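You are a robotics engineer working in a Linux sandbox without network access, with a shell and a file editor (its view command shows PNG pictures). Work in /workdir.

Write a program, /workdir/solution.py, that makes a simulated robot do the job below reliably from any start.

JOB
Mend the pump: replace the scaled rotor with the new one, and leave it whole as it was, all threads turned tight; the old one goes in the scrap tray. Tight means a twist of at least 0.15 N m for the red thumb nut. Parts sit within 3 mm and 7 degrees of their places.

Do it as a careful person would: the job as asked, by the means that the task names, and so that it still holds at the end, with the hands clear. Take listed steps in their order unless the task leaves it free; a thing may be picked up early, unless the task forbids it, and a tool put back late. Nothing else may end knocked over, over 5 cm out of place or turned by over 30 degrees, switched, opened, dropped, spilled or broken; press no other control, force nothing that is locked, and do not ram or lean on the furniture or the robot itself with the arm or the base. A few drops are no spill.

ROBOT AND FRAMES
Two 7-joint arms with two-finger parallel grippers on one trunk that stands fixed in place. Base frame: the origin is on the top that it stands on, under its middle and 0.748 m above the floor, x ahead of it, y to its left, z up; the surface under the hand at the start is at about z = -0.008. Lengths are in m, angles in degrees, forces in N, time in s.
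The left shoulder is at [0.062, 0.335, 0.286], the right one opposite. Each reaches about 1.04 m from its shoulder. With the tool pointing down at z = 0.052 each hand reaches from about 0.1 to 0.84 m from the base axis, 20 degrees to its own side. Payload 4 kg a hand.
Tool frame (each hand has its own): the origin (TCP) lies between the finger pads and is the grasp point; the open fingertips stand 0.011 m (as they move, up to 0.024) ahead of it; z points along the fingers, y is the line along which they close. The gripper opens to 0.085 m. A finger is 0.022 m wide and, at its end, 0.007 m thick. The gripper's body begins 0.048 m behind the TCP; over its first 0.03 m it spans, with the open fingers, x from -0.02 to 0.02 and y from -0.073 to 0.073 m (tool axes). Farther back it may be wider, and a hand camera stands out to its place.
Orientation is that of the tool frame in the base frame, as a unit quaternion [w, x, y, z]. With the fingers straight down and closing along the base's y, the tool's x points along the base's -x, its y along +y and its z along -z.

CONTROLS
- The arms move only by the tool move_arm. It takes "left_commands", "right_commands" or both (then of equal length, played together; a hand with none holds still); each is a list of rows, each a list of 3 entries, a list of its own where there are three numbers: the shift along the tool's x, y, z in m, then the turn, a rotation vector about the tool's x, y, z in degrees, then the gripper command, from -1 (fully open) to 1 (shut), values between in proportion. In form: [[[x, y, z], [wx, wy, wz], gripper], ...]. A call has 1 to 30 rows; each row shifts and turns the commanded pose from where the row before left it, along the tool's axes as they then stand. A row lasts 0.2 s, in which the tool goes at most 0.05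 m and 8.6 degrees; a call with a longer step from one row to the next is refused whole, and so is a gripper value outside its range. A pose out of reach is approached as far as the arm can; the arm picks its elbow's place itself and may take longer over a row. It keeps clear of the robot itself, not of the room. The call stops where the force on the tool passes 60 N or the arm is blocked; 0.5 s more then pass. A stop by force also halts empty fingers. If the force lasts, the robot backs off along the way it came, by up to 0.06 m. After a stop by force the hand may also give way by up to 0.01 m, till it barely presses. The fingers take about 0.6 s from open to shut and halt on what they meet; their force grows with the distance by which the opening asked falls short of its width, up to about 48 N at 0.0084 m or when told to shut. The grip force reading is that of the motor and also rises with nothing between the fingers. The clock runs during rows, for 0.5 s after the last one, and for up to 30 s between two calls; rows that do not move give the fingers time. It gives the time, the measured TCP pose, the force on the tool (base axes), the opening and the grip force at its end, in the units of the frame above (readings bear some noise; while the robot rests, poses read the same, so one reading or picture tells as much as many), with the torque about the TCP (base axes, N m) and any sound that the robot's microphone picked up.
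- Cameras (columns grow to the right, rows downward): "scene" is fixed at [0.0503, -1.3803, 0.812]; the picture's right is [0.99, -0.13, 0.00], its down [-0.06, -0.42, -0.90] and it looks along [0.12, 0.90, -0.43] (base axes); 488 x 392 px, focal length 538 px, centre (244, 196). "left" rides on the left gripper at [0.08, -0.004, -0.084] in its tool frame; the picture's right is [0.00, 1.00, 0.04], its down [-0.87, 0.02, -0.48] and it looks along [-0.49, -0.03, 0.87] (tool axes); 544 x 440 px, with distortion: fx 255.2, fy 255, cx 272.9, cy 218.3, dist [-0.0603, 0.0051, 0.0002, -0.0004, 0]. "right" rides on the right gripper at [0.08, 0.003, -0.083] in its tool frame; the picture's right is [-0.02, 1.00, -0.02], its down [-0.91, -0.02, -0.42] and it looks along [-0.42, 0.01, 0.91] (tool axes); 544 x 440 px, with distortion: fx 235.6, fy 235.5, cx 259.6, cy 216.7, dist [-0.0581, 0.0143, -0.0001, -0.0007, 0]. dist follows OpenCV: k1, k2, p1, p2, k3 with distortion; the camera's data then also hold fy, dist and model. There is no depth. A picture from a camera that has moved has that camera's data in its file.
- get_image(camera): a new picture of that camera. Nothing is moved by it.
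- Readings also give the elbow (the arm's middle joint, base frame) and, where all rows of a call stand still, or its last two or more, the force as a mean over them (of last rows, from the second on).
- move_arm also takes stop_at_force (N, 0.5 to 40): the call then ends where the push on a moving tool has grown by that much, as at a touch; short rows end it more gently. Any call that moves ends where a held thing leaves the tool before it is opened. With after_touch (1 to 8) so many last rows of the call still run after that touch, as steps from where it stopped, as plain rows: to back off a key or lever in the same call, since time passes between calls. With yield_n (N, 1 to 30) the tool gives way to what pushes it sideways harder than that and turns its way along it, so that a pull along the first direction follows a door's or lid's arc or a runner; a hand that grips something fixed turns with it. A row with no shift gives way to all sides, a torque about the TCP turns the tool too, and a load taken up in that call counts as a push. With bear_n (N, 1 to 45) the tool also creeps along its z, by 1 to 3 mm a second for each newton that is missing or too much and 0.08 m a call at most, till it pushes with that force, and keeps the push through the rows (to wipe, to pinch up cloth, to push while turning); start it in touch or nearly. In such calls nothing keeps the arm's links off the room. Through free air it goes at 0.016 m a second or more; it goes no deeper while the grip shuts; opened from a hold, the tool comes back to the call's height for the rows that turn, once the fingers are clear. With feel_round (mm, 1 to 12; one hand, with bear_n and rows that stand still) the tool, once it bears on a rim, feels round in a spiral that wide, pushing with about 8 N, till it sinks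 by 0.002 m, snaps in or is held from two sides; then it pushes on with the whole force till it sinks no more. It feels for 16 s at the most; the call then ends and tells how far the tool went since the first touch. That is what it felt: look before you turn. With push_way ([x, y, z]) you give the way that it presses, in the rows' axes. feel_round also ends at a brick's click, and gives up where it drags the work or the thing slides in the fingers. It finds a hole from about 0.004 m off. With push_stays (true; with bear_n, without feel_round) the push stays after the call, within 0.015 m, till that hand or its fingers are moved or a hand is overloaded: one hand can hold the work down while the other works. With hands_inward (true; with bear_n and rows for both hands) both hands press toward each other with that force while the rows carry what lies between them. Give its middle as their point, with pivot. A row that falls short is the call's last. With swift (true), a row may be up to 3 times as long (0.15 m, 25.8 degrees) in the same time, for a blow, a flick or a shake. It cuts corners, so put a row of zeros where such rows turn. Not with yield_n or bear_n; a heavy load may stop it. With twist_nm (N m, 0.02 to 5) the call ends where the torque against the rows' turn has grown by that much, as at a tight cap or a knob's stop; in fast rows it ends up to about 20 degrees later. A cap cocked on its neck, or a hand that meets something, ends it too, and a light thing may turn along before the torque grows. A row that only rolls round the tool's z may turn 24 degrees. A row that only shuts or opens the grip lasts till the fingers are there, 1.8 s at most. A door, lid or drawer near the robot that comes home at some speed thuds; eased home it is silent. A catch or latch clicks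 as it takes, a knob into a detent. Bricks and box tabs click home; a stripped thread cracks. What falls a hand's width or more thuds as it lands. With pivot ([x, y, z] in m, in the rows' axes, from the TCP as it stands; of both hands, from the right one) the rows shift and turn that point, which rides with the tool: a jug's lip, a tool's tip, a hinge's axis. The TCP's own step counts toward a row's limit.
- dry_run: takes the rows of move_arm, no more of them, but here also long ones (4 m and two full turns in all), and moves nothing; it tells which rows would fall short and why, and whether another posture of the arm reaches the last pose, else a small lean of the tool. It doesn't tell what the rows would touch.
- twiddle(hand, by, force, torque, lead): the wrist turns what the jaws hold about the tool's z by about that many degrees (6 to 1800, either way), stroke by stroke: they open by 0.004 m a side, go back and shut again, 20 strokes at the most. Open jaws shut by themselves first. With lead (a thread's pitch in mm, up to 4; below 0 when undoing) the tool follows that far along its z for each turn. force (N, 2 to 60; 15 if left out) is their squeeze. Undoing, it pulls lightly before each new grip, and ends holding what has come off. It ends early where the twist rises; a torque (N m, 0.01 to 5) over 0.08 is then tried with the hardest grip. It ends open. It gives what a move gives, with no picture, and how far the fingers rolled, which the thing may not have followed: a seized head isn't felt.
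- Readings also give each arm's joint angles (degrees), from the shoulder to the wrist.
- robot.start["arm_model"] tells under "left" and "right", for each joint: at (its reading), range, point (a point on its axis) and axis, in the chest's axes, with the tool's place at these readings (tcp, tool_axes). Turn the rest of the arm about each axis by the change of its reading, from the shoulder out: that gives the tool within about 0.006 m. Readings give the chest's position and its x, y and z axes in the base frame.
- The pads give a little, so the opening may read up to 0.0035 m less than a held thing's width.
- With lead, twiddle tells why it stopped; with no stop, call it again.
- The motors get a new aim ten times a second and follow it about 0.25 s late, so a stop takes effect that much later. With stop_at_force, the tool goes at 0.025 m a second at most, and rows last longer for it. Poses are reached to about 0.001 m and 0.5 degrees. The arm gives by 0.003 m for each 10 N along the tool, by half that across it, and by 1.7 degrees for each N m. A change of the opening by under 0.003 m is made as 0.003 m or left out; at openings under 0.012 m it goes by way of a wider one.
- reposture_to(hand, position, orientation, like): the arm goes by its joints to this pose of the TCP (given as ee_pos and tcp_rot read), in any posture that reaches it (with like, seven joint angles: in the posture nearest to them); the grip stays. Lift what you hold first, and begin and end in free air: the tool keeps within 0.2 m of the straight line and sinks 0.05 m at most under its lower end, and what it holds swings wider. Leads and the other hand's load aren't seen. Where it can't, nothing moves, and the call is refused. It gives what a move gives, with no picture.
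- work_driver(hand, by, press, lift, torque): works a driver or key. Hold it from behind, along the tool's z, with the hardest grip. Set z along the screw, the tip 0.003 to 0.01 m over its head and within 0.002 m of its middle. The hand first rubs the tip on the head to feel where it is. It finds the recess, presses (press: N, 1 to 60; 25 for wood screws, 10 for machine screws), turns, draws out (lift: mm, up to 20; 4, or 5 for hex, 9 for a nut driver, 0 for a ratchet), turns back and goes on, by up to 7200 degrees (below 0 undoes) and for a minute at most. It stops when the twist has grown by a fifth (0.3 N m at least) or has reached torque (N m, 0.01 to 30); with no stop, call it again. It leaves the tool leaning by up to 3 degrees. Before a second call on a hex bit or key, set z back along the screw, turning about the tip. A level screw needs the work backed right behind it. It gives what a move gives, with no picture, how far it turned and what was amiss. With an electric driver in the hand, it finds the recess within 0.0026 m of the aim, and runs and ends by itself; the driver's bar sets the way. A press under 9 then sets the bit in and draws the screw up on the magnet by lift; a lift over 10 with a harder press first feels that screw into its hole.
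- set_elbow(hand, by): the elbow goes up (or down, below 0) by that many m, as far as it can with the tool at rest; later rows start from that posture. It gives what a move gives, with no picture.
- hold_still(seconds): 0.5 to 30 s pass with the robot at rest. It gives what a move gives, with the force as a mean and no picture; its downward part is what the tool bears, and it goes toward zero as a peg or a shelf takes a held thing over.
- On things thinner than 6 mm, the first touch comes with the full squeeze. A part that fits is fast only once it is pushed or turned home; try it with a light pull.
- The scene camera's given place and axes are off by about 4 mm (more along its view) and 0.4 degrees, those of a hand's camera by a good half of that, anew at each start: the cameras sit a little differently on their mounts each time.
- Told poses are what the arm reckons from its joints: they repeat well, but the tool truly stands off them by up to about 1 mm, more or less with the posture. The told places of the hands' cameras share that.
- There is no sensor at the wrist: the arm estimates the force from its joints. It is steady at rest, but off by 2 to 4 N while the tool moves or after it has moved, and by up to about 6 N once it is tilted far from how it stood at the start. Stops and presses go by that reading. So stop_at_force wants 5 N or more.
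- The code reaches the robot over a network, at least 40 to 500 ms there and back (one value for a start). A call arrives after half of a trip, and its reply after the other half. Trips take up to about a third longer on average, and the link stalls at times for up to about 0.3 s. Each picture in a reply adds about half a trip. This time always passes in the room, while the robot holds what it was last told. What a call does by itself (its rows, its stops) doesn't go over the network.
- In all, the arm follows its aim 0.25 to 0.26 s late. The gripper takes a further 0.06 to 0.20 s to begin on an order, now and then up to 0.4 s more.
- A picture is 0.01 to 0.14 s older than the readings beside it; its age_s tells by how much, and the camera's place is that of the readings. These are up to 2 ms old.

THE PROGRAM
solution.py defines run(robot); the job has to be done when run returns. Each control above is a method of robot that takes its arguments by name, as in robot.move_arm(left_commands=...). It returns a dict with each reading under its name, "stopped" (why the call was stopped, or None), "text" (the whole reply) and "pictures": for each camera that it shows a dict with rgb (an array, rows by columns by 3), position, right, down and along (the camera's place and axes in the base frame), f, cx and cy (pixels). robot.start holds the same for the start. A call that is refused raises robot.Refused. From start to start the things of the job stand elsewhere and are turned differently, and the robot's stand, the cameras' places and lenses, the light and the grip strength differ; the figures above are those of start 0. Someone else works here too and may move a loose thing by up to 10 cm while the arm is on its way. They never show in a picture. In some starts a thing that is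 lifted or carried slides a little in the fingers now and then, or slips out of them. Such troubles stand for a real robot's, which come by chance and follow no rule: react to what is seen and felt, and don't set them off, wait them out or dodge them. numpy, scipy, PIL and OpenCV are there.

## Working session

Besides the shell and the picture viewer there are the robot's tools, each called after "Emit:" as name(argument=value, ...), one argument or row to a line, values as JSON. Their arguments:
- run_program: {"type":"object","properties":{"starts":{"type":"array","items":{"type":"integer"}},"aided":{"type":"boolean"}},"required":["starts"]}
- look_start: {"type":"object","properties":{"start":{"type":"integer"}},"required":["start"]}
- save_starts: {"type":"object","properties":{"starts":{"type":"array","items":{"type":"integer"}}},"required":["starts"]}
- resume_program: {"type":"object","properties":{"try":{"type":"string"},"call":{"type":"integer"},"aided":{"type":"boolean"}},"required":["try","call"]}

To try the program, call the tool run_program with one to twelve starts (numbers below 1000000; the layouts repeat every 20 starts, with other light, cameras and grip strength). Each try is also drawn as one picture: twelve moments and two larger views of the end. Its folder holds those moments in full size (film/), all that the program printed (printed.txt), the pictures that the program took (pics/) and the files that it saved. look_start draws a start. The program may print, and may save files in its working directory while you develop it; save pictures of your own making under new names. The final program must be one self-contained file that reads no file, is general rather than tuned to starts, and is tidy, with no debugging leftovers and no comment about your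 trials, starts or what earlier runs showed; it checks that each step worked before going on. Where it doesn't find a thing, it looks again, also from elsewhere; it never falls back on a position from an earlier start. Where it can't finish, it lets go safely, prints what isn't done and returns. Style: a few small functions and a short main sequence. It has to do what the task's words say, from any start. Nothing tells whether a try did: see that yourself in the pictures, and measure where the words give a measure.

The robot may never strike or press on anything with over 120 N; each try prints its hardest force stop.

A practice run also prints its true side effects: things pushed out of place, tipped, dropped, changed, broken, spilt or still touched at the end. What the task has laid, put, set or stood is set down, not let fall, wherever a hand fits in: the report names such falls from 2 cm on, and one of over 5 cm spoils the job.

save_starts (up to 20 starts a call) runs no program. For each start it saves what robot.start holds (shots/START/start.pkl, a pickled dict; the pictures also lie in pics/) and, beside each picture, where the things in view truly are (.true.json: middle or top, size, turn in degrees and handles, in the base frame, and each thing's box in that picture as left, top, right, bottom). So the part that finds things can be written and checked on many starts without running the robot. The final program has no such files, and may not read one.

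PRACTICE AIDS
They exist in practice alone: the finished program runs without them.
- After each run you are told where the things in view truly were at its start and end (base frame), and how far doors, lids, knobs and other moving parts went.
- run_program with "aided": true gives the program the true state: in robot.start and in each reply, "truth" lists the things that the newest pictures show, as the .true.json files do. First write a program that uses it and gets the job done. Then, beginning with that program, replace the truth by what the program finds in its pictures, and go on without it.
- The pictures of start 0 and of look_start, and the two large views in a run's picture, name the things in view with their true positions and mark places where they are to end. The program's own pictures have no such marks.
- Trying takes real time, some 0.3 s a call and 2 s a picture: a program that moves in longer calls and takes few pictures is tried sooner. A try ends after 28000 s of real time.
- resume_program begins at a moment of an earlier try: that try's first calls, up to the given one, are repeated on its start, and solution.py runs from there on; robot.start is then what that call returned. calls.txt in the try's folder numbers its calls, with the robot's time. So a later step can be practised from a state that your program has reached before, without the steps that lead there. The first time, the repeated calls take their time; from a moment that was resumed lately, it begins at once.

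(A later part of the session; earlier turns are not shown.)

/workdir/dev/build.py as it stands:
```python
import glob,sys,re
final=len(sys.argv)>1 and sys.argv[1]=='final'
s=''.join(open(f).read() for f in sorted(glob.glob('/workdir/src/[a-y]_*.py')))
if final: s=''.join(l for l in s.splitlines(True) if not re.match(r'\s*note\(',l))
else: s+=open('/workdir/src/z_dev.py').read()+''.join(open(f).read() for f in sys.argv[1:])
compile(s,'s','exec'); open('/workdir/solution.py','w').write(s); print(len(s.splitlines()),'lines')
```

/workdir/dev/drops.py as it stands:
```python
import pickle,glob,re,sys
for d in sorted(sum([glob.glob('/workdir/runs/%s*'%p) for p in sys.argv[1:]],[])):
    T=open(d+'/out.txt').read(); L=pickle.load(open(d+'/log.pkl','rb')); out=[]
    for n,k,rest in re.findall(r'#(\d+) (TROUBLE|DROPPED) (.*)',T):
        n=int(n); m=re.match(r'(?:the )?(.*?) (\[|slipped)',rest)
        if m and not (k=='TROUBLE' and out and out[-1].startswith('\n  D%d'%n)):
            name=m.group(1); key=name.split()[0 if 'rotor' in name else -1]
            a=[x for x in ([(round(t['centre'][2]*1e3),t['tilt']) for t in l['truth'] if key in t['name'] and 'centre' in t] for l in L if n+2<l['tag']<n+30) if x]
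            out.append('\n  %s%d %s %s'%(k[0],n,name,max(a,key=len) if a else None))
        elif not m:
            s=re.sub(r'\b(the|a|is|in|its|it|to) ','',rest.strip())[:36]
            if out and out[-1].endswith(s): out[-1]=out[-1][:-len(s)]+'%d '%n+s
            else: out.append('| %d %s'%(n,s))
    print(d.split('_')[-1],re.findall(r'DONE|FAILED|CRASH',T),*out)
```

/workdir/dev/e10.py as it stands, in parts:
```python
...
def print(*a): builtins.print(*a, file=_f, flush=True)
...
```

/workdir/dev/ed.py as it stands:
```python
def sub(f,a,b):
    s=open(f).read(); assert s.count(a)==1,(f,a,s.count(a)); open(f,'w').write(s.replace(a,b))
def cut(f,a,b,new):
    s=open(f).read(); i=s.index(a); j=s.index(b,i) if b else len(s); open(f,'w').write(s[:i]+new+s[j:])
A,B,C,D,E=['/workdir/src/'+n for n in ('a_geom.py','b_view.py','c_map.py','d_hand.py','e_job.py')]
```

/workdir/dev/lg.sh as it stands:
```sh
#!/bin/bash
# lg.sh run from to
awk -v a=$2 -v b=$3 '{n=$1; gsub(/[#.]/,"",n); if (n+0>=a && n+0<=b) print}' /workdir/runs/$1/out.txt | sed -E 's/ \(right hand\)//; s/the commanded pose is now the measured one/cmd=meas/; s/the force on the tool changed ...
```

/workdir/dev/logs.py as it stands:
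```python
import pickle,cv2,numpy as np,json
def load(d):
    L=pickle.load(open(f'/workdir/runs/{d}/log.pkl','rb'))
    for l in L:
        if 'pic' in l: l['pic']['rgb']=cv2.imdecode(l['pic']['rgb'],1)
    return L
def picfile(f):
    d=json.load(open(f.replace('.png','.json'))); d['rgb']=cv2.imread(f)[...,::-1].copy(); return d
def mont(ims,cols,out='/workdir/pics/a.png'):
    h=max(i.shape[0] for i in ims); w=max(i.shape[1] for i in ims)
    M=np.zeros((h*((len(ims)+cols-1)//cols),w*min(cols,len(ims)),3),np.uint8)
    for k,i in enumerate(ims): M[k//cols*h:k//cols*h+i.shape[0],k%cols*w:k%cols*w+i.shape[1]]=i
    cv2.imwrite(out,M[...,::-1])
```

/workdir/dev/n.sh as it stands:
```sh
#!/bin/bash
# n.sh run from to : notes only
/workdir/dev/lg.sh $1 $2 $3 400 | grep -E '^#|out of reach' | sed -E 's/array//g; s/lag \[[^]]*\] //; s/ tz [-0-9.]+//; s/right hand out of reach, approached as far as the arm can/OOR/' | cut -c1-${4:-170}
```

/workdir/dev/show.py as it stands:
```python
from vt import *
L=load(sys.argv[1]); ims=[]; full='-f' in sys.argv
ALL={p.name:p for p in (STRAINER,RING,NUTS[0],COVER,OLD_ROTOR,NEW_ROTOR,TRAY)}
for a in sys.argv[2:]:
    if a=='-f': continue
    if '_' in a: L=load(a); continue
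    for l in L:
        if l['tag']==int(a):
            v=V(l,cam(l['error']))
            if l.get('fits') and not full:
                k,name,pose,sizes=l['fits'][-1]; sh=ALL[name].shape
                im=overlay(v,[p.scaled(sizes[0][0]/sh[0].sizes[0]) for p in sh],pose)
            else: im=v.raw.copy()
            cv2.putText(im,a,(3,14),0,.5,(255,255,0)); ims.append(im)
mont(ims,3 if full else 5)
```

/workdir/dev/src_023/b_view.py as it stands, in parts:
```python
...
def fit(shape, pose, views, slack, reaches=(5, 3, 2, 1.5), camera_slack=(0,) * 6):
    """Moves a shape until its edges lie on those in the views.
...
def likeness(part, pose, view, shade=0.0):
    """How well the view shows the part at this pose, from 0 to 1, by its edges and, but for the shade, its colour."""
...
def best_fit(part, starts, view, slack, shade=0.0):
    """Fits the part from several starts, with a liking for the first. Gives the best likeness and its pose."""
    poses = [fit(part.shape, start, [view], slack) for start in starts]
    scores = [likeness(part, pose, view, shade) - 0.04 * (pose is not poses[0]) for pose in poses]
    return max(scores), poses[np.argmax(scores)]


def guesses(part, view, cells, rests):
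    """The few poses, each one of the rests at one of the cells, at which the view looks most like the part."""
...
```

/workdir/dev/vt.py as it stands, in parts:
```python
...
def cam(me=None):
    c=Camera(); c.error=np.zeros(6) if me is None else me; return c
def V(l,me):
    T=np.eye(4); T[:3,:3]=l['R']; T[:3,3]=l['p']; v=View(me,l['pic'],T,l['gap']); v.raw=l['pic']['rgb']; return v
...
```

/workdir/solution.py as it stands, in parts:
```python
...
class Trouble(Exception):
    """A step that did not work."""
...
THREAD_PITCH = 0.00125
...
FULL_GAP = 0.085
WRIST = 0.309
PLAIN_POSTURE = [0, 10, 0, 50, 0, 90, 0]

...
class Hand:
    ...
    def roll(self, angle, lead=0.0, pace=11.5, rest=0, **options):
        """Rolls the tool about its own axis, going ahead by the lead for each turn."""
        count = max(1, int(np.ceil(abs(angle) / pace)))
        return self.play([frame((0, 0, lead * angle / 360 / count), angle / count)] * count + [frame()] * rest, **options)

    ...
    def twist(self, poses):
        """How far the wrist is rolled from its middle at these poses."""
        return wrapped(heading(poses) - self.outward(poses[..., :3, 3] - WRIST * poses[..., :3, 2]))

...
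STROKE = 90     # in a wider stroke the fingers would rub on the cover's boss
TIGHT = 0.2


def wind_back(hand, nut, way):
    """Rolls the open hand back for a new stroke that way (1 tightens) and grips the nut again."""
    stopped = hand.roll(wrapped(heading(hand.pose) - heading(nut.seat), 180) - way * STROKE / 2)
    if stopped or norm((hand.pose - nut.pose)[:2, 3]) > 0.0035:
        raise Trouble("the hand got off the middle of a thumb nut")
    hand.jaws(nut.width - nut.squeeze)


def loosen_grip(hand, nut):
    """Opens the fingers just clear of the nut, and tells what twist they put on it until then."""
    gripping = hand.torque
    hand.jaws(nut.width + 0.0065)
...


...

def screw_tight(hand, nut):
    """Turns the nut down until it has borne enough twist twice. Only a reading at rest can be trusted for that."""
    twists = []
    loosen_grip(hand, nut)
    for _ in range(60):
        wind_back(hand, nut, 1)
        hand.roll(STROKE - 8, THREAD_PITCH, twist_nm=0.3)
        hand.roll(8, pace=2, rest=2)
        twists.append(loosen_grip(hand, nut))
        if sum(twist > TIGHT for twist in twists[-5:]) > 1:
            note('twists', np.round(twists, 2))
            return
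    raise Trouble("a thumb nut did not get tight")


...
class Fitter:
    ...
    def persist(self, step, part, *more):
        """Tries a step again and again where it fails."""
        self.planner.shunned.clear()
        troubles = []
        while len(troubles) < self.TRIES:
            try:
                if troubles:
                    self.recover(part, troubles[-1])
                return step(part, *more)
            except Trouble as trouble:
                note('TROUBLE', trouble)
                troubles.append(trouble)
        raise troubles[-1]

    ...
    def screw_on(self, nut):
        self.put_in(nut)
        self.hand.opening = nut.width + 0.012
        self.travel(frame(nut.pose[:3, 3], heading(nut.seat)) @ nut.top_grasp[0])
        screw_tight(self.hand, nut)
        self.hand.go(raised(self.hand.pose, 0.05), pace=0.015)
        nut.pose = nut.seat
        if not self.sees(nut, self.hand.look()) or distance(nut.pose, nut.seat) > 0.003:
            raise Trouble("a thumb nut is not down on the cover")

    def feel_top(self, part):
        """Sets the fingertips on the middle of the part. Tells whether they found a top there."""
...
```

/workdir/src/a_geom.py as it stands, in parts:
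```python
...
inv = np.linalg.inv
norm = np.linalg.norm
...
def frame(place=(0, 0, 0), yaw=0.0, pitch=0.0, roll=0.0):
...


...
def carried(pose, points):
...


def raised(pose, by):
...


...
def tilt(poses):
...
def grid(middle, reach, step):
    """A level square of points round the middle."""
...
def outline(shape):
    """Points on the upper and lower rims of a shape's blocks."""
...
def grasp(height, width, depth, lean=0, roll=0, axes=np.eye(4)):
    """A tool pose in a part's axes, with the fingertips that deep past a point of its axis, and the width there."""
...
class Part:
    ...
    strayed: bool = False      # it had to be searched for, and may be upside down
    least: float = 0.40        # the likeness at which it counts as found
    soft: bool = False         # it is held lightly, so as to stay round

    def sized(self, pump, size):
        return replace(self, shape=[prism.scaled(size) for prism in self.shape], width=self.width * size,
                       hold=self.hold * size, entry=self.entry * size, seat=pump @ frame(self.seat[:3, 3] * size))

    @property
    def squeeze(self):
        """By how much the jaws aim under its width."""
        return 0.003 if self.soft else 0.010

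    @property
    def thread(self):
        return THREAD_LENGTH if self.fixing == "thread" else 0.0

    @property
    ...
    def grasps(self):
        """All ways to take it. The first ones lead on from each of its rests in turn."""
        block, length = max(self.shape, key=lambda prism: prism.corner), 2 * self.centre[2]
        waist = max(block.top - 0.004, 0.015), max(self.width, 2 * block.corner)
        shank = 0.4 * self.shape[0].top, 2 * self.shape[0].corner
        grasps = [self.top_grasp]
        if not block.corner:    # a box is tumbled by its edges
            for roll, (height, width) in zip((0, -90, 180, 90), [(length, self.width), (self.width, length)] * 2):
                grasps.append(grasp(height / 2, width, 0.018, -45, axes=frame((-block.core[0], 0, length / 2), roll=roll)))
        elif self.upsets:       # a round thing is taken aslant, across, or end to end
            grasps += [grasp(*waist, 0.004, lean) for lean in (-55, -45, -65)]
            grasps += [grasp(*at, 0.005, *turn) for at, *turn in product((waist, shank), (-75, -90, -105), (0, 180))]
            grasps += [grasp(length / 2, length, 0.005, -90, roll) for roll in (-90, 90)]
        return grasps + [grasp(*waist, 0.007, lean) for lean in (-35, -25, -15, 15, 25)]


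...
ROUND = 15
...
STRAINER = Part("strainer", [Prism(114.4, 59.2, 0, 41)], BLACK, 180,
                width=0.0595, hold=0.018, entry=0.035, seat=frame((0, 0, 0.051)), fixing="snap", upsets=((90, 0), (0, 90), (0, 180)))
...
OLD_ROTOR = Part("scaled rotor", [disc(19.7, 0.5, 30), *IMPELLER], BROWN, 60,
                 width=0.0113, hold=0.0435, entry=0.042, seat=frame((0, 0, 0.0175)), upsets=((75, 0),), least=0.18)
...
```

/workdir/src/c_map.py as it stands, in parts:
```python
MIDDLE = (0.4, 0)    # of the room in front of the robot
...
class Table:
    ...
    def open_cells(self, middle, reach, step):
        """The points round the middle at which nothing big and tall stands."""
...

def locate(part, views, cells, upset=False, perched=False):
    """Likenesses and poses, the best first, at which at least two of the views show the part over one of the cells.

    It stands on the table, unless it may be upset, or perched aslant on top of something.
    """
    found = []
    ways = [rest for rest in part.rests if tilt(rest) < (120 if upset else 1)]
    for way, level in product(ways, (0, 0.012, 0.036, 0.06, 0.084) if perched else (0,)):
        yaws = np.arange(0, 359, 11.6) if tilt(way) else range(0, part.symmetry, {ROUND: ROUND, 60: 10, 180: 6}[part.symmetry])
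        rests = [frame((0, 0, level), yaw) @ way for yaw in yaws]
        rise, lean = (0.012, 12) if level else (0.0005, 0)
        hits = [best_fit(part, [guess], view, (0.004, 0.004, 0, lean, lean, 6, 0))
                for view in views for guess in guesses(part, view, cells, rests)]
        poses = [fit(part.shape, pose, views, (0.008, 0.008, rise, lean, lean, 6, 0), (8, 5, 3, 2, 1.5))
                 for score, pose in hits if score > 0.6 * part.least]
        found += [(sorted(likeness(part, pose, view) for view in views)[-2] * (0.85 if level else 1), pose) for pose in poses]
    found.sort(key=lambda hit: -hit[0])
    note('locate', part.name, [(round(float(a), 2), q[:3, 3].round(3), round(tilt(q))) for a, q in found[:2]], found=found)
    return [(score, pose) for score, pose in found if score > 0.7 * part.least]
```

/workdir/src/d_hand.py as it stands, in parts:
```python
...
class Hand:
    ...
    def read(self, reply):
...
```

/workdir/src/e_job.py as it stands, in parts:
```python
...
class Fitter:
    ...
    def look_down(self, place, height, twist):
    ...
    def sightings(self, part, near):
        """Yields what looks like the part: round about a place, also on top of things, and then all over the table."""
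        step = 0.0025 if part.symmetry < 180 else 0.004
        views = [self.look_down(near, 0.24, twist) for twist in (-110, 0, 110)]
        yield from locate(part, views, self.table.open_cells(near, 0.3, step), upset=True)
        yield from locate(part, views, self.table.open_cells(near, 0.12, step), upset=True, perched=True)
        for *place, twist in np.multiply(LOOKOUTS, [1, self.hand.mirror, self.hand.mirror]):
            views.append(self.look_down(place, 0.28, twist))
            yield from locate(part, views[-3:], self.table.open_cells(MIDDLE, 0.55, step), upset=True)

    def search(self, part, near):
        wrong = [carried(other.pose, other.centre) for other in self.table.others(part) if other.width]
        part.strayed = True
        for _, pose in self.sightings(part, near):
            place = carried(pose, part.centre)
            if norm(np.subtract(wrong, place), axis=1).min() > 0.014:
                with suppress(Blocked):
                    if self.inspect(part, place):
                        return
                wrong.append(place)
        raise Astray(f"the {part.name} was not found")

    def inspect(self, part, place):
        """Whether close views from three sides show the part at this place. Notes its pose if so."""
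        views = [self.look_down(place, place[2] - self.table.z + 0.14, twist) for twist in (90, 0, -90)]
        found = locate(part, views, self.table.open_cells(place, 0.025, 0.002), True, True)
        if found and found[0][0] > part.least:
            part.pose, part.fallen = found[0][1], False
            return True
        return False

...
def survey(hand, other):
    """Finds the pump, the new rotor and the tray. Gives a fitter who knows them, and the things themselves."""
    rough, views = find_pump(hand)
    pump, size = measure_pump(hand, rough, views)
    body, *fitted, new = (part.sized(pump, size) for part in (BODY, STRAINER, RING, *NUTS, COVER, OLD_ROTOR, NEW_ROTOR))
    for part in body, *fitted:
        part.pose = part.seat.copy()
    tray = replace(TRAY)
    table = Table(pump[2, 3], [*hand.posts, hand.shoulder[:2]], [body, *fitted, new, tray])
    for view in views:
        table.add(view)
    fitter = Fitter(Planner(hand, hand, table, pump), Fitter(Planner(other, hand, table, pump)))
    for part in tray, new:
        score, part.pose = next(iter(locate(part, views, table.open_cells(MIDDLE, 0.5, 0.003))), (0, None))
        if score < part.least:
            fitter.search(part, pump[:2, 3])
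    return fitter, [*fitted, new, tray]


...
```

Emit:
run_program(
  starts=[40,41,42,43,44,45,46,47,48,49,31,57],
  aided=true,
)

```text
start 40: the program ran to its end; ended at 1754 s after 864 calls; force stops 0; side effects: none; picture: runs/025_start40/film.png
truly, at the start (base frame, m): new rotor middle [0.306, 0.306, 0.018], turned -29.0 degrees; pump strainer middle [0.224, 0.139, 0.064], turned -93.0 degrees; scrap tray top [0.301, -0.157, -0.004], turned -106.0 degrees; pump leaflet middle [0.559, 0.195, 0.117], turned -73.0 degrees; scrap tray middle [0.301, -0.157, 0.004], turned -106.0 degrees; rotor stand middle [0.233, 0.368, 0.003], turned -37.0 degrees
truly, at the end (base frame, m): new rotor middle [0.224, 0.139, 0.035], turned 27.0 degrees; pump strainer middle [0.224, 0.139, 0.064], turned -93.0 degrees; scaled rotor middle [0.299, -0.154, 0.022], turned -135.0 degrees; scrap tray top [0.301, -0.157, -0.004], turned -106.0 degrees

start 41: the program ran to its end; ended at 1869 s after 986 calls; force stops 0; side effects: none; picture: runs/025_start41/film.png
truly, at the start (base frame, m): new rotor middle [0.418, -0.077, 0.021], turned -25.0 degrees; pump cover middle [0.5, 0.039, 0.064], turned 5.0 degrees; pump strainer middle [0.5, 0.039, 0.065], turned 5.0 degrees; scrap tray top [0.756, -0.063, 0.0], turned 43.0 degrees; pump leaflet middle [0.539, 0.401, 0.126], turned -8.0 degrees; rotor stand middle [0.265, 0.002, 0.007], turned -141.0 degrees
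truly, at the end (base frame, m): new rotor middle [0.5, 0.038, 0.038], turned -54.0 degrees; pump cover middle [0.501, 0.039, 0.064], turned 5.0 degrees; pump strainer middle [0.5, 0.039, 0.065], turned 5.0 degrees; scaled rotor middle [0.76, -0.066, 0.015], turned 61.0 degrees; scrap tray top [0.756, -0.063, 0.0], turned 43.0 degrees

start 42: the program ran to its end; ended at 1601 s after 973 calls; force stops 0; side effects: none; picture: runs/025_start42/film.png
truly, at the start (base frame, m): new rotor middle [0.277, 0.37, 0.019], turned 5.0 degrees; pump strainer middle [0.329, 0.065, 0.063], turned -93.0 degrees; scrap tray top [0.326, -0.281, -0.002], turned -96.0 degrees; rotor stand middle [0.286, 0.289, 0.005], turned -160.0 degrees; pump leaflet middle [0.571, -0.055, 0.119], turned -104.0 degrees; scrap tray middle [0.326, -0.281, 0.006], turned -96.0 degrees
truly, at the end (base frame, m): new rotor middle [0.328, 0.064, 0.036], turned -152.0 degrees; pump strainer middle [0.329, 0.065, 0.063], turned 87.0 degrees; scaled rotor middle [0.327, -0.282, 0.023], turned -141.0 degrees; scrap tray top [0.326, -0.281, -0.002], turned -96.0 degrees

start 43: the program ran to its end; ended at 1494 s after 881 calls; force stops 0; side effects: none; picture: runs/025_start43/film.png
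truly, at the start (base frame, m): new rotor middle [0.243, 0.091, 0.019], turned -77.0 degrees; pump cover middle [0.552, -0.001, 0.063], turned 7.0 degrees; filter ring middle [0.552, -0.001, 0.067], turned 7.0 degrees; pump strainer middle [0.552, -0.001, 0.064], turned 7.0 degrees; scrap tray top [0.711, -0.015, -0.003], turned 24.0 degrees; pump leaflet middle [0.625, 0.261, 0.13], turned 17.0 degrees; rotor stand middle [0.347, -0.082, 0.004], turned -39.0 degrees; scrap tray middle [0.711, -0.015, 0.005], turned 24.0 degrees
truly, at the end (base frame, m): new rotor middle [0.552, -0.001, 0.036], turned 127.0 degrees; pump cover middle [0.552, -0.001, 0.063], turned 7.0 degrees; filter ring middle [0.552, -0.001, 0.067], turned -145.0 degrees; pump strainer middle [0.552, -0.001, 0.064], turned 7.0 degrees; scaled rotor middle [0.697, 0.0, 0.023], turned -6.0 degrees; scrap tray top [0.711, -0.014, -0.003], turned 24.0 degrees

start 44: the program ran to its end; ended at 2003 s after 902 calls; force stops 0; side effects: none; picture: runs/025_start44/film.png
truly, at the start (base frame, m): 
truly, at the end (base frame, m): new rotor middle [0.305, 0.108, 0.034], turned -85.0 degrees; pump cover middle [0.306, 0.108, 0.059], turned -86.0 degrees; filter ring middle [0.307, 0.109, 0.063], turned 12.0 degrees; red thumb nut middle [0.303, 0.143, 0.061], turned -12.0 degrees; red thumb nut middle [0.307, 0.073, 0.061], turned -18.0 degrees; pump strainer middle [0.305, 0.108, 0.06], turned -86.0 degrees; scaled rotor middle [0.291, -0.211, 0.022], turned -115.0 degrees; scrap tray top [0.294, -0.214, -0.002], turned -129.0 degrees

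start 45: the program ran to its end; ended at 1700 s after 270 calls; force stops 0; side effects: none; picture: runs/025_start45/film.png
truly, at the start (base frame, m): new rotor middle [0.174, 0.18, 0.026], turned 92.0 degrees; pump strainer middle [0.25, 0.065, 0.074], turned -90.0 degrees; scrap tray top [0.118, -0.16, 0.002], turned -97.0 degrees; pump leaflet middle [0.483, -0.007, 0.14], turned -87.0 degrees; rotor stand middle [0.16, 0.287, 0.01], turned 146.0 degrees; scrap tray middle [0.118, -0.16, 0.011], turned -97.0 degrees
truly, at the end (base frame, m): new rotor middle [0.174, 0.18, 0.026], turned 92.0 degrees; pump cover middle [0.25, 0.064, 0.073], turned -89.0 degrees; filter ring middle [0.249, 0.063, 0.077], turned -89.0 degrees; red thumb nut middle [0.25, 0.026, 0.077], turned -136.0 degrees; pump strainer middle [0.268, 0.147, 0.057], turned -108.0 degrees; scrap tray top [0.118, -0.16, 0.002], turned -97.0 degrees
Stopped, as the strainer was not found. Not done: strainer off; filter ring off; thumb nut off; thumb nut off; cover off; scaled rotor into the scrap tray; new rotor into the pump; cover on; thumb nut on and tight; thumb nut on and tight; filter ring on; strainer on

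start 46: the program ran to its end; ended at 1801 s after 956 calls; force stops 0; side effects: none; picture: runs/025_start46/film.png
truly, at the start (base frame, m): new rotor middle [0.186, 0.145, 0.018], turned -2.0 degrees; pump strainer middle [0.268, 0.146, 0.062], turned -92.0 degrees; scrap tray top [0.192, -0.119, -0.003], turned -86.0 degrees; pump leaflet middle [0.498, 0.196, 0.121], turned -80.0 degrees; rotor stand middle [0.256, 0.371, 0.003], turned 160.0 degrees; scrap tray middle [0.192, -0.119, 0.005], turned -86.0 degrees; black stand middle [0.411, -0.275, 0.003], turned 118.0 degrees
truly, at the end (base frame, m): pump strainer middle [0.268, 0.146, 0.062], turned -92.0 degrees; scaled rotor middle [0.193, -0.119, 0.022], turned -101.0 degrees; scrap tray top [0.192, -0.119, -0.003], turned -86.0 degrees

start 47: the program ran to its end; ended at 930 s after 439 calls; force stops 0; side effects: none; picture: runs/025_start47/film.png
truly, at the start (base frame, m): new rotor middle [0.2, 0.254, 0.025], turned -171.0 degrees; pump strainer middle [0.304, 0.086, 0.073], turned -95.0 degrees; scrap tray top [0.21, -0.265, 0.002], turned -119.0 degrees; rotor stand middle [0.31, 0.259, 0.009], turned -172.0 degrees; pump leaflet middle [0.554, 0.085, 0.13], turned -80.0 degrees; scrap tray middle [0.21, -0.265, 0.01], turned -119.0 degrees
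truly, at the end (base frame, m): new rotor middle [0.2, 0.254, 0.025], turned -171.0 degrees; pump cover middle [0.278, -0.072, 0.01], turned -134.0 degrees; filter ring middle [0.199, 0.146, 0.007], turned -50.0 degrees; red thumb nut middle [0.254, -0.043, 0.005], turned 23.0 degrees; red thumb nut middle [0.395, -0.153, 0.005], turned -137.0 degrees; pump strainer middle [0.338, -0.096, 0.019], turned -136.0 degrees; scaled rotor middle [0.304, 0.086, 0.043], turned -95.0 degrees; scrap tray top [0.21, -0.265, 0.002], turned -119.0 degrees
Stopped, as the arm cannot reach with the cover. Not done: cover off; scaled rotor into the scrap tray; new rotor into the pump; cover on; thumb nut on and tight; thumb nut on and tight; filter ring on; strainer on

start 48: the program ran to its end; ended at 1590 s after 974 calls; force stops 0; side effects: none; picture: runs/025_start48/film.png
truly, at the start (base frame, m): new rotor middle [0.18, 0.152, 0.015], turned -9.0 degrees; pump strainer middle [0.276, 0.112, 0.058], turned -85.0 degrees; scrap tray top [0.207, -0.235, -0.006], turned -116.0 degrees; pump leaflet middle [0.671, 0.104, 0.118], turned -80.0 degrees; black stand middle [0.529, -0.239, 0.0], turned 145.0 degrees; scrap tray middle [0.207, -0.235, 0.002], turned -116.0 degrees; rotor stand middle [0.198, 0.329, 0.0], turned 164.0 degrees
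truly, at the end (base frame, m): pump strainer middle [0.276, 0.112, 0.058], turned -85.0 degrees; scaled rotor middle [0.208, -0.235, 0.019], turned -131.0 degrees; scrap tray top [0.207, -0.235, -0.006], turned -116.0 degrees

start 49: the program ran to its end; ended at 2135 s after 742 calls; force stops 0; side effects: pump rotor worn was dropped, not set down; picture: runs/025_start49/film.png
truly, at the start (base frame, m): new rotor middle [0.329, 0.073, 0.022], turned 34.0 degrees; pump strainer middle [0.243, 0.189, 0.069], turned -85.0 degrees; scrap tray top [0.302, -0.119, -0.001], turned -114.0 degrees; pump leaflet middle [0.593, 0.079, 0.12], turned -64.0 degrees; scrap tray middle [0.302, -0.119, 0.007], turned -114.0 degrees; black stand middle [0.524, -0.144, 0.007], turned 177.0 degrees; rotor stand middle [0.16, 0.43, 0.007], turned -159.0 degrees
truly, at the end (base frame, m): new rotor middle [0.329, 0.073, 0.022], turned 34.0 degrees; pump cover middle [0.364, 0.264, 0.007], turned -84.0 degrees; filter ring middle [0.259, 0.025, 0.005], turned -93.0 degrees; red thumb nut middle [0.364, 0.174, 0.003], turned -105.0 degrees; red thumb nut middle [0.422, -0.157, 0.003], turned -171.0 degrees; pump strainer middle [0.438, -0.021, 0.017], turned -40.0 degrees; scaled rotor middle [0.327, -0.055, 0.022], turned 129.0 degrees; scrap tray top [0.301, -0.125, -0.001], turned -113.0 degrees
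Stopped, as the scaled rotor was not found. Not done: scaled rotor into the scrap tray; new rotor into the pump; cover on; thumb nut on and tight; thumb nut on and tight; filter ring on; strainer on

start 31: the program ran to its end; ended at 1690 s after 979 calls; force stops 0; side effects: none; picture: runs/025_start31/film.png
truly, at the start (base frame, m): 
truly, at the end (base frame, m): pump strainer middle [0.204, 0.035, 0.061], turned -89.0 degrees; scaled rotor middle [0.198, -0.183, 0.023], turned -136.0 degrees; scrap tray top [0.197, -0.183, -0.001], turned -77.0 degrees

start 57: the program ran to its end; ended at 1803 s after 883 calls; force stops 0; side effects: none; picture: runs/025_start57/film.png
truly, at the start (base frame, m): new rotor middle [0.672, 0.063, 0.024], turned -120.0 degrees; pump cover middle [0.499, 0.043, 0.066], turned 7.0 degrees; pump strainer middle [0.499, 0.043, 0.067], turned 7.0 degrees; scrap tray top [0.8, -0.057, 0.003], turned 6.0 degrees; pump leaflet middle [0.545, 0.288, 0.127], turned 24.0 degrees; rotor stand middle [0.339, 0.026, 0.009], turned -128.0 degrees
truly, at the end (base frame, m): new rotor middle [0.498, 0.043, 0.04], turned -173.0 degrees; pump cover middle [0.5, 0.043, 0.065], turned 7.0 degrees; pump strainer middle [0.499, 0.043, 0.067], turned -173.0 degrees; scaled rotor middle [0.8, -0.063, 0.018], turned -136.0 degrees; scrap tray top [0.8, -0.057, 0.003], turned 6.0 degrees
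```

```bash
cd /workdir/dev; python drops.py 025 | cut -c1-170
```

```text
start31 ['DONE'] 
  D37 strainer [(14, 180)] 
  D345 thumb nut None 
  D471 new rotor [(10, 75)] 
  D859 filter ring [(4, 0)] | 863 filter ring not fingers as was
start40 ['DONE'] 
  D349 cover [(3, 0)] | 603 thumb nut not where was 
  D816 strainer [(12, 0)]
start41 ['DONE'] 
  D37 strainer [(25, 90)] 
  T78 strainer [(18, 176)] 
  D437 scaled rotor [(11, 75)] | 459 fingers met something beside scaled  | 488 new rotor not where was 
  D521 cover [(7, 0)]
start42 ['DONE'] 
  D37 strainer [(23, 90)] 
  D103 filter ring [(3, 0)] | 106 filter ring not fingers as was | 132 filter ring did not come along 
  D429 cover [(9, 4)] 
  D498 new rotor [(9, 75)]
start43 ['DONE'] 
  D39 strainer [(13, 0)] 
  D86 filter ring [(12, 90)] | 89 filter ring not fingers as was | 110 120 fingers met something beside filter  | 134 filter ring did not come along 
  D432 scaled rotor [(19, 0)] 
  D481 new rotor [(9, 75)]
start44 ['DONE'] 
  D39 strainer [(22, 90)] 
  D105 filter ring None | 108 filter ring not fingers as was 
  D360 cover None 
  D427 new rotor None | 467 pose was out of reach | 474 arm cannot reach with new rotor
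start45 ['FAILED'] 
  D37 strainer [(57, 47)] | 66 99 132 166 199 232 266 strainer was not found
start46 ['DONE'] 
  D37 strainer [(12, 0)] 
  D374 new rotor [(8, 75)] 
  D815 filter ring [(2, 0)] | 818 filter ring not fingers as was 
  D871 strainer [(21, 90)]
start47 ['FAILED'] 
  D334 cover [(10, 0)] | 355 365 375 fingers met something beside cover | 381 arm cannot reach with cover | 419 cover was not found | 431 cover not where was | 435 arm ca
start48 ['DONE'] 
  D39 strainer [(18, 90)] 
  D83 strainer [(10, 0)] 
  D460 scaled rotor [(15, 0)] 
  D897 filter ring [(-1, 0)] | 901 filter ring not fingers as was
start49 ['FAILED'] 
  D37 strainer [(17, 0)] 
  D84 filter ring [(9, 13)] | 87 filter ring not fingers as was 
  D367 cover [(7, 0)] | 388 fingers met something beside cover 
  D425 scaled rotor [(22, 34)] | 478 524 575 605 642 680 738 scaled rotor was not found
start57 ['DONE'] 
  D37 strainer [(18, 0)] 
  D414 scaled rotor [(14, 75)] | 449 scaled rotor did not stay place | 664 thumb nut not where was
```

```bash
cd /workdir; dev/n.sh 025_start45 40 52 150; dev/n.sh 025_start49 427 445 150; dev/n.sh 025_start44 440 520 120 | grep -v 'locate\|sees'; cd dev; python show.py 025_start45 42 44 46 025_start49 430 432 434 -f
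```

```text
#42 sees strainer -0.02 [-0.5 0.7 0. ] ERR [-19. -81.1 16.5] yaw 17 tilt 47
#48 locate strainer [(0.08, ([0.265, 0.141, 0.058]), 90), (0.07, ([0.438, 0.027, 0.058]), 90)] 
#48 locate strainer [(0.08, ([0.266, 0.109, 0.049]), 7), (0.08, ([0.243, 0.176, 0.004]), 14)] 
#50 locate strainer [(0.0, ([ 0.81 , -0.026, -0.002]), 0), (0.0, ([ 0.782, -0.036, 0.058]), 90)] 
#52 locate strainer [(0.05, ([ 0.266, 0.134, -0.002]), 0), (0.0, ([ 0.811, -0.023, -0.002]), 0)] 
#433 locate scaled rotor [(0.12, ([ 0.325, -0.063, -0.004]), 0), (0.08, ([0.265, 0.018, 0.005]), 75)] 
#433 locate scaled rotor [(0.27, ([ 0.332, -0.043, -0.001]), 30), (0.25, ([ 0.332, -0.044, -0.002]), 27)] 
#439 locate scaled rotor [(0.14, ([ 0.325, -0.063, -0.004]), 0), (0.09, ([ 0.287, -0.04 , 0.005]), 75)] 
#445 locate scaled rotor [(0.08, ([ 0.289, -0.038, 0.005]), 75), (0.07, ([ 0.332, -0.031, 0.014]), 77)] 
#466 plan new rotor [(24.3, 90, 48, 75)] 
 .467 1109.9 28 [0.3299 0.3142 0.1403] f [ 0.9 -0.2 -0.2] gap 0.0664 q [ 79 58 7 48 18 69 -65] !! OOR: row 11 (row 11: t
#467 TROUBLE a pose was out of reach 
 .470 1115.8 8 [0.3297 0.3121 0.3389] f [ 0.2 0.3 -0.4] gap 0.0853 q [ 77 62 10 2 14 108 -51] !! OOR: row 6 (row 6: join
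#474 plan new rotor [] 
#474 TROUBLE the arm cannot reach with the new rotor 
 .476 1133.8 7 [0.2877 0.273 0.3302] f [0. 1.6 0.4] gap 0.0853 q [ 69 61 -17 2 17 118 0] !! OOR: row 5 (row 5: joint 4, 
#479 plan new rotor [(7.7, 45, 33, 0), (7.7, 35, 33, 0), (8.4, 55, 33, 0)] 
#487 hold new rotor 0.17 [-0.1 -0.4 0. ] 75.0 
#492 hold new rotor 0.49 [ 0.2 -0.3 1.4] 0.8 
#494 put new rotor True [ 1.1 -0.1 -1.4] 
#503 plan new rotor [(0.4, 0, 10, 0)] 
#510 hold new rotor 0.31 [ 0. -0. -0.] 0.0 
#515 hold new rotor 0.17 [-0.1 -0. -0.9] 0.3 
#517 put new rotor True [0.2 0.2 0.4] 
#520 plan cover [(0.0, 0, 20, 0)] 
```

View /workdir/pics/a.png

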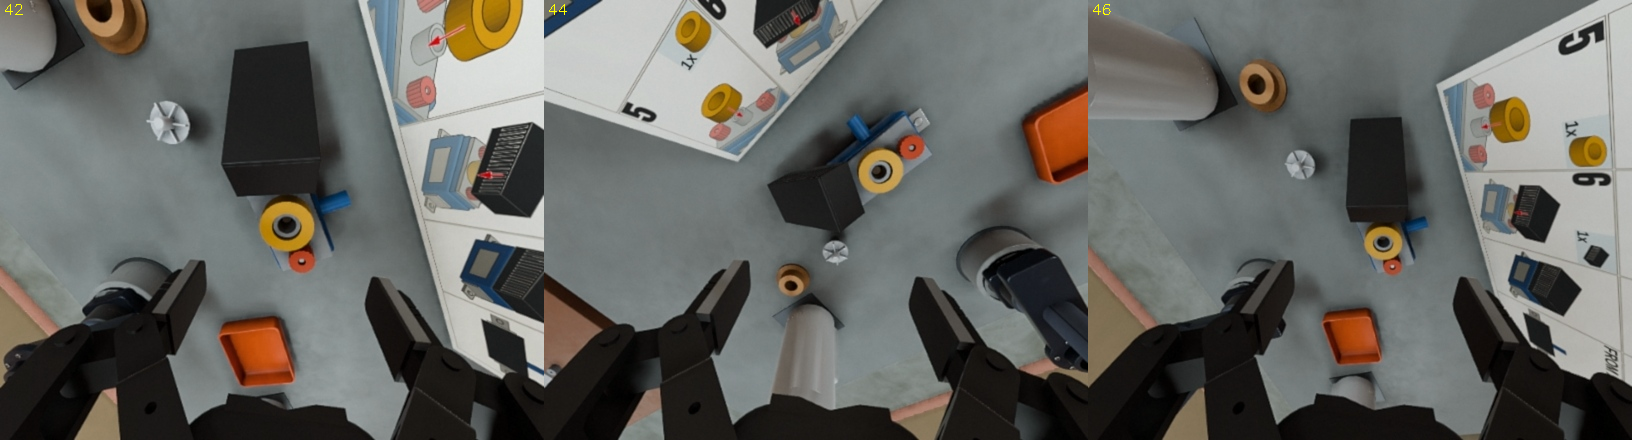

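```bash
cd /workdir && PYTHONPATH=dev python - <<'E'
from ed import *
cut(A,'''    @property
    def rests(self):''','''    @property
    def upset''','''    def resting(self, pitch, roll):
        pose = frame(pitch=pitch, roll=roll) @ frame(-self.centre)
        return raised(pose, -carried(pose, outline(self.shape))[:, 2].min())

    @property
    def rests(self):
        """The poses in which it can stand or lie at the origin."""
        return [frame()] + [self.resting(*turn) for turn in self.upsets]

    @property
    def perches(self):
        """Rough poses in which it can lie on top of something or lean against it."""
        return ([raised(rest, level) for rest, level in product(self.rests, (0.012, 0.036, 0.06, 0.084))]
                + [self.resting(*turn) for turn in ((25, 0), (50, 0), (0, 35))])

''')
cut(C,'''def locate(''','''    found.sort''','''def locate(part, views, cells, rests, perches=()):
    """Likenesses and poses, the best first, at which at least two of the views show the part over one of the cells."""
    found = []
    for way, perched in [*product(rests, [False]), *product(perches, [True])]:
        if tilt(way) > 120:    # upside down it looks as it does upright
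            continue
        yaws = np.arange(0, 359, 11.6) if tilt(way) else range(0, part.symmetry, {ROUND: ROUND, 60: 10, 180: 6}[part.symmetry])
        rise, lean = (0.012, 12) if perched else (0.0005, 0)
        hits = [best_fit(part, [guess], view, (0.004, 0.004, 0, lean, lean, 6, 0))
                for view in views for guess in guesses(part, view, cells, [frame(yaw=yaw) @ way for yaw in yaws])]
        poses = [fit(part.shape, pose, views, (0.008, 0.008, rise, lean, lean, 6, 0), (8, 5, 3, 2, 1.5))
                 for score, pose in hits if score > 0.6 * part.least]
        found += [(sorted(likeness(part, pose, view) for view in views)[-2] * (0.85 if perched else 1), pose) for pose in poses]
''')
sub(E,'self.table.open_cells(near, 0.3, step), upset=True)','self.table.open_cells(near, 0.3, step), part.rests)')
sub(E,'self.table.open_cells(near, 0.12, step), upset=True, perched=True)','self.table.open_cells(near, 0.14, step), [], part.perches)')
sub(E,'self.table.open_cells(MIDDLE, 0.55, step), upset=True)','self.table.open_cells(MIDDLE, 0.55, step), part.rests)')
sub(E,'table.open_cells(MIDDLE, 0.5, 0.003))','table.open_cells(MIDDLE, 0.5, 0.003), [frame()])')
sub(E,'self.inspect(part, place):','self.inspect(part, pose):')
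cut(E,'''    def inspect''','''        if found and''','''    def inspect(self, part, pose):
        """Whether close views from three sides show the part about there. Notes its exact pose if so."""
        place = carried(pose, part.centre)
        views = [self.look_down(place, place[2] - self.table.z + 0.14, twist) for twist in (90, 0, -90)]
        sighted = inv(frame((*place[:2], self.table.z))) @ pose
        found = locate(part, views, self.table.open_cells(place, 0.024, 0.002), part.rests, [sighted, *part.perches])
''')
sub(A,'''        return grasps + [grasp(*waist, 0.007, lean)''','''        else:                   # a plate is taken by its round boss, from any side
            grasps += [grasp(self.hold, self.width, 0, roll=roll) for roll in (45, 90, 135)]
        return grasps + [grasp(*waist, 0.007, lean)''')
E
cd dev; cat > t14.py <<'E'
from vt import *
import time,vt
R={}
def note(*a,found=None,**k):
    if found is not None: R['f']=found
vt.note=note
def go(run,P,name,tags,reach=.14):
    L=load(run); me=cam([l for l in L if l.get('side','right')=='right'][-1]['error'])
    x=[l for l in open('/workdir/runs/%s/out.txt'%run) if ' pump [' in l][0]; size=float(x.split(']')[1].split()[0]); z=float(x.split('[')[1].split(']')[0].split()[2])-.051*size
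    for l in L[:9]: V(l,me)
    K=[l for l in L if l['tag'] in tags]; vs=[V(l,me) for l in K]; part=P.sized(frame(),size)
    ts=[t for l in K for t in l['truth'] if t['name']==name]
    t0=time.time(); locate(part,vs,grid((*ts[0]['centre'][:2],z),reach,.0025 if part.symmetry<180 else .004).reshape(-1,3),part.rests,part.perches); out=[];seen=[]
    for s,q in R['f']:
        c=carried(q,part.centre); t=min(ts,key=lambda t:norm(t['centre']-c))
        if all(norm(c-o)>.004 for o in seen): seen.append(c); out.append('%.2f e%.0f t%.0f/%s'%(s,1e3*norm(c-t['centre']),tilt(q),t['tilt']))
    print(run,tags,out[:4],'%.0fs'%(time.time()-t0),flush=True); return part,vs,R['f']
if __name__=='__main__':
    go('025_start45',STRAINER,'pump strainer',(44,46,48))
    go('025_start49',OLD_ROTOR,'scaled rotor',(429,431,433))
    go('025_start49',OLD_ROTOR,'scaled rotor',(435,437,439),.024)
E
OMP_NUM_THREADS=1 python t14.py; cd ..; dev/n.sh 025_start47 353 436 130 | grep -v locate | head -30
```

```text
025_start45 (44, 46, 48) ['0.47 e1 t47/47', '0.20 e24 t22/47', '0.11 e187 t88/47', '0.10 e37 t14/47'] 27s
025_start49 (429, 431, 433) ['0.29 e1 t31/34', '0.12 e20 t75/34', '0.11 e8 t0/34', '0.09 e19 t75/34'] 25s
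025_start49 (435, 437, 439) ['0.33 e1 t32/34', '0.12 e8 t0/34', '0.10 e20 t75/34', '0.08 e32 t73/34'] 8s
#354 sees cover 0.72 [-0.1 -0.3 0. ] ERR [ 0.2 -0.2 -0.6] yaw -0 tilt 0
#355 TROUBLE the fingers met something beside the cover 
#359 sees cover 0.81 [0.2 0.5 0. ] ERR [ 0.3 0.3 -0.6] yaw -0 tilt 0
#359 plan cover [(3.9, 15, 23, 0), (5.9, 25, 23, 0), (6.6, 15, 23, 0)] 
#362 sees cover 0.73 [ 0.1 -0.1 0. ] ERR [ 0.4 0.1 -0.6] yaw -0 tilt 0
#364 sees cover 0.72 [ 0.1 -0.1 0. ] ERR [ 0.5 0. -0.6] yaw -0 tilt 0
#365 TROUBLE the fingers met something beside the cover 
#369 sees cover 0.81 [-0.4 0.3 0. ] ERR [ 0.1 0.3 -0.6] yaw -0 tilt 0
#369 plan cover [(6.9, 15, 23, 0)] 
#372 sees cover 0.83 [ 0.1 -0.1 0. ] ERR [ 0.2 0.1 -0.6] yaw -0 tilt 0
#374 sees cover 0.76 [-0.1 -0.1 0. ] ERR [ 0.1 0. -0.6] yaw -0 tilt 0
#375 TROUBLE the fingers met something beside the cover 
#381 sees cover 0.78 [-0.2 0.4 0. ] ERR [-0.1 0.4 -0.6] yaw -0 tilt 0
#381 plan cover [] 
#381 TROUBLE the arm cannot reach with the cover 
#386 sees cover 0.24 [1.5 2.3 0. ] ERR [ 1.4 2.7 -0.6] yaw -1 tilt 0
#419 TROUBLE the cover was not found 
#424 sees cover 0.35 [1.6 2.8 0. ] ERR [ 1.5 3.2 -0.6] yaw -1 tilt 0
#424 plan cover [(1.7, 0, 23, 0), (3.9, 15, 23, 0), (4.0, 15, 23, 0)] 
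#427 sees cover 0.17 [-0.2 -1.9 0. ] ERR [ 1.3 1.4 -0.6] yaw -5 tilt 0
#431 TROUBLE the cover is not where it was 
#435 sees cover 0.78 [-1.6 -3. 0. ] ERR [-0.1 0.2 -0.6] yaw -0 tilt 0
#435 plan cover [] 
#435 TROUBLE the arm cannot reach with the cover 
```

```bash
cd /workdir; grep -l -i 'crack' runs/02[2-5]_*/out.txt | wc -l; grep -ho 'heard[^;]*' runs/02[2-5]_*/out.txt | cut -c1-40 | sort | uniq -c | sort -rn | head -8; python - <<'E'
import glob,re,numpy as np,pickle,collections
loose=[];N=[];tails=[];H=[]
for d in sorted(glob.glob('runs/02[2-5]_*')):
    T=open(d+'/out.txt').read()
    tw=[np.array(x.split(),float) for x in re.findall(r'twists \[(.*?)\]',T,re.S)]
    for t in tw:
        N.append(len(t)); loose+=list(t[:-5]); 
        if len(t)<24 or len(t)>31 or np.sort(t[-5:])[-2:].sum()<.52: tails.append((d[5:],len(t),t[-7:]))
    if len(tw)==2:
        L=pickle.load(open(d+'/log.pkl','rb'))
        for l in L[::-1]:
            n=[t for t in l['truth'] if 'nut' in t['name'] and 'centre' in t]; c=[t for t in l['truth'] if 'cover' in t['name'] and 'centre' in t]
            if len(n)==2 and c: H+=[round(1e3*(x['foot_top_z'][0]-c[0]['foot_top_z'][0])) for x in n]; break
loose=np.array(loose); print(len(N),sorted(collections.Counter(N).items())); print(len(loose),[(x,int((loose>x).sum())) for x in (.1,.15,.2,.25,.3)],(loose<-.15).sum()); print('nut foot over cover foot',collections.Counter(H))
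for t in tails: print(*t)
E
```

```text
0
     46 heard: pop
     35 heard: snap
     32 heard: thud
      2 heard: thud stopped in row 4 (right hand
      1 heard: thud stopped in row 10 (right han
82 [(2, 7), (21, 3), (22, 7), (23, 5), (24, 6), (25, 10), (26, 11), (27, 5), (28, 12), (29, 3), (30, 8), (31, 4), (33, 1)]
1592 [(0.1, 101), (0.15, 36), (0.2, 9), (0.25, 3), (0.3, 1)] 27
nut foot over cover foot Counter({6: 43, 7: 16, 5: 15})
022_start10 23 [ 0.19  0.08 -0.02 -0.02  0.03  0.5   0.29]
022_start12 22 [-0.01 -0.12 -0.02  0.02 -0.02  0.41  0.24]
022_start18 2 [0.43 0.49]
022_start18 2 [0.25 0.26]
022_start18 2 [0.54 0.27]
022_start18 2 [0.5  0.55]
022_start18 2 [0.4 0.6]
022_start18 2 [0.55 0.33]
022_start18 2 [0.61 0.55]
023_start16 23 [ 0.   -0.01  0.    0.13  0.08  0.55  0.52]
023_start16 21 [-0.08 -0.04  0.08  0.06  0.01  0.39  0.63]
023_start2 28 [ 0.   -0.01  0.01  0.    0.06  0.3   0.21]
023_start23 22 [ 0.   -0.01  0.01  0.   -0.01  0.49  0.35]
023_start23 22 [0.01 0.01 0.   0.   0.03 0.27 0.43]
024_start30 23 [ 0.06 -0.01 -0.05 -0.19  0.02  0.4   0.35]
024_start32 22 [ 0.    0.09 -0.02  0.03  0.    0.35  0.5 ]
024_start32 22 [-0.01  0.07 -0.04  0.04 -0.07  0.33  0.26]
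024_start36 21 [ 0.   -0.03  0.01 -0.01 -0.01  0.52  0.68]
024_start36 21 [ 0.15  0.   -0.08  0.04  0.1   0.22  0.5 ]
024_start39 24 [-0.04 -0.02 -0.02 -0.02  0.02  0.25  0.26]
024_start39 24 [ 0.07 -0.18 -0.17  0.02 -0.02  0.25  0.21]
025_start42 33 [-0.01 -0.01 -0.05  0.19  0.32  0.09  0.24]
025_start43 22 [-0.02 -0.23 -0.1  -0.02 -0.38  0.27  0.35]
025_start43 23 [ 0.16  0.13 -0.1  -0.17  0.1   0.38  0.28]
025_start44 22 [ 0.   -0.02 -0.03 -0.2   0.41  0.19  0.25]
025_start44 23 [-0.04  0.11 -0.01  0.31  0.05  0.2   0.42]
025_start46 28 [ 0.13 -0.1  -0.14  0.08  0.23  0.2   0.22]
```

```bash
cd /workdir && cp -r src dev/src_025b && PYTHONPATH=dev python - <<'E'
from ed import *
cut(E,'''def screw_tight''','''    raise Trouble("a thumb nut did not get tight")''','''def screw_tight(hand, nut):
    """Turns the nut down until it has borne enough twist, read at rest, three times. Gives that twist."""
    twists = []
    loosen_grip(hand, nut)
    for _ in range(60):
        wind_back(hand, nut, 1)
        hand.roll(STROKE - 8, THREAD_PITCH, twist_nm=0.3)
        hand.roll(8, pace=2, rest=2)
        twists.append(loosen_grip(hand, nut))
        if len(borne := [twist for twist in twists[-7:] if twist > TIGHT]) == 3:
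            note('twists', np.round(twists, 2))
            return np.median(borne)
''')
sub(E,'''        screw_tight(self.hand, nut)
''','''        twist = screw_tight(self.hand, nut)
''')
sub(E,'''            raise Trouble("a thumb nut is not down on the cover")
''','''            raise Trouble("a thumb nut is not down on the cover")
        print(f"Thumb nut tight at {twist:.2f} N m.")
''')
sub(E,'''                if troubles:
                    self.recover''','''                if troubles:
                    print(f"Trying again, as {troubles[-1]}.")
                    self.recover''')
sub(E,'''    except Trouble as trouble:
        print(f"Stopped''','''    except (Trouble, ValueError) as trouble:
        print(f"Stopped''')
sub(E,'TIGHT = 0.2\n','TIGHT = 0.2     # N m, with a margin over what the job asks\n')
sub(D,'WRIST = 0.309\n','WRIST = 0.309    # from the TCP back to the wrist\'s bend\n')
E
python dev/build.py final; awk 'length>120{print FILENAME":"FNR": "$0}' src/[a-e]*.py | grep -v 'note(' | sed -E 's/src\///; s/_[a-z]+\.py//' ; python -m pyflakes solution.py 2>&1 | head
```

```text
1254 lines
a:112:         self.corners = carried(self.pose, np.vstack([np.insert(self.rim, 2, z, axis=1) for z in (self.bottom, self.top)]))
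a:255:                 grasps.append(grasp(height / 2, width, 0.018, -45, axes=frame((-block.core[0], 0, length / 2), roll=roll)))
a:278:                 width=0.0595, hold=0.018, entry=0.035, seat=frame((0, 0, 0.051)), fixing="snap", upsets=((90, 0), (0, 90), (0, 180)))
a:282:              width=0.0222, hold=0.003, entry=0.014, seat=frame((x, 0, 0.0652)), fixing="thread", upsets=((90, 0),), least=0.32)
b:82:         light = cv2.remap(self.light, line.real.copy(), line.imag.copy(), cv2.INTER_CUBIC, borderMode=cv2.BORDER_REPLICATE)
b:126:         rates = np.array([((traced(apply(amounts + unit / 100))[0] - here) / across).real * 100 for unit in np.eye(len(moves))])
c:77:         return (radii + 0.025 - room[(levels, *self.index(middles))]).clip(0) + 10 * (1.3 * radii - 0.005 - heights).clip(0)
c:86:         yaws = np.arange(0, 359, 11.6) if tilt(way) else range(0, part.symmetry, {ROUND: ROUND, 60: 10, 180: 6}[part.symmetry])
c:92:         found += [(sorted(likeness(part, pose, view) for view in views)[-2] * (0.85 if perched else 1), pose) for pose in poses]
d:55:             if stopped := self.order(self.robot.move_arm, **{self.side + "_commands": rows[first:first + 30]}, **options):
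d:84:         return self.play([frame((0, 0, lead * angle / 360 / count), angle / count)] * count + [frame()] * rest, **options)
d:126:         spots = spots[(reach > 0.26) & (reach < np.interp(z, [0.15, 0.35], [0.66, 0.55])) & (self.elbow_room(spots) > 0.04)]
e:145:         grasps = [(inv(hand.held), hand.gap)] if hand.load else [part.top_grasp] if from_above or part.seated else part.grasps
e:151:             taking, putting = (self.awkwardness(tools, width + 0.018, part) + np.interp(tilt(tools), [90, 135, 180], [12, 4.5, 0])
e:162:         """A way to a free place near the pump that is handy for the working hand, with the part as near upright as may be."""
e:168:         spots = (np.array([frame(place) for place in places])[:, None] @ [frame(yaw=turn) for turn in turns]).reshape(-1, 4, 4)
e:314:         if part.soft and self.sees_load(slides=(0, -0.006, -0.012)) and distance(hand.pose @ hand.held, part.pose) < 0.005:
e:322:         touched = hand.lower(raised(goal, entry + 0.006)) or hand.lower(raised(goal, entry + 0.002), raised(goal, -0.008))
e:384:         """Frees the hand and finds the part anew. Away from the seat, a hand pose that did not work is not tried again."""
python3.13: No module named pyflakes
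```

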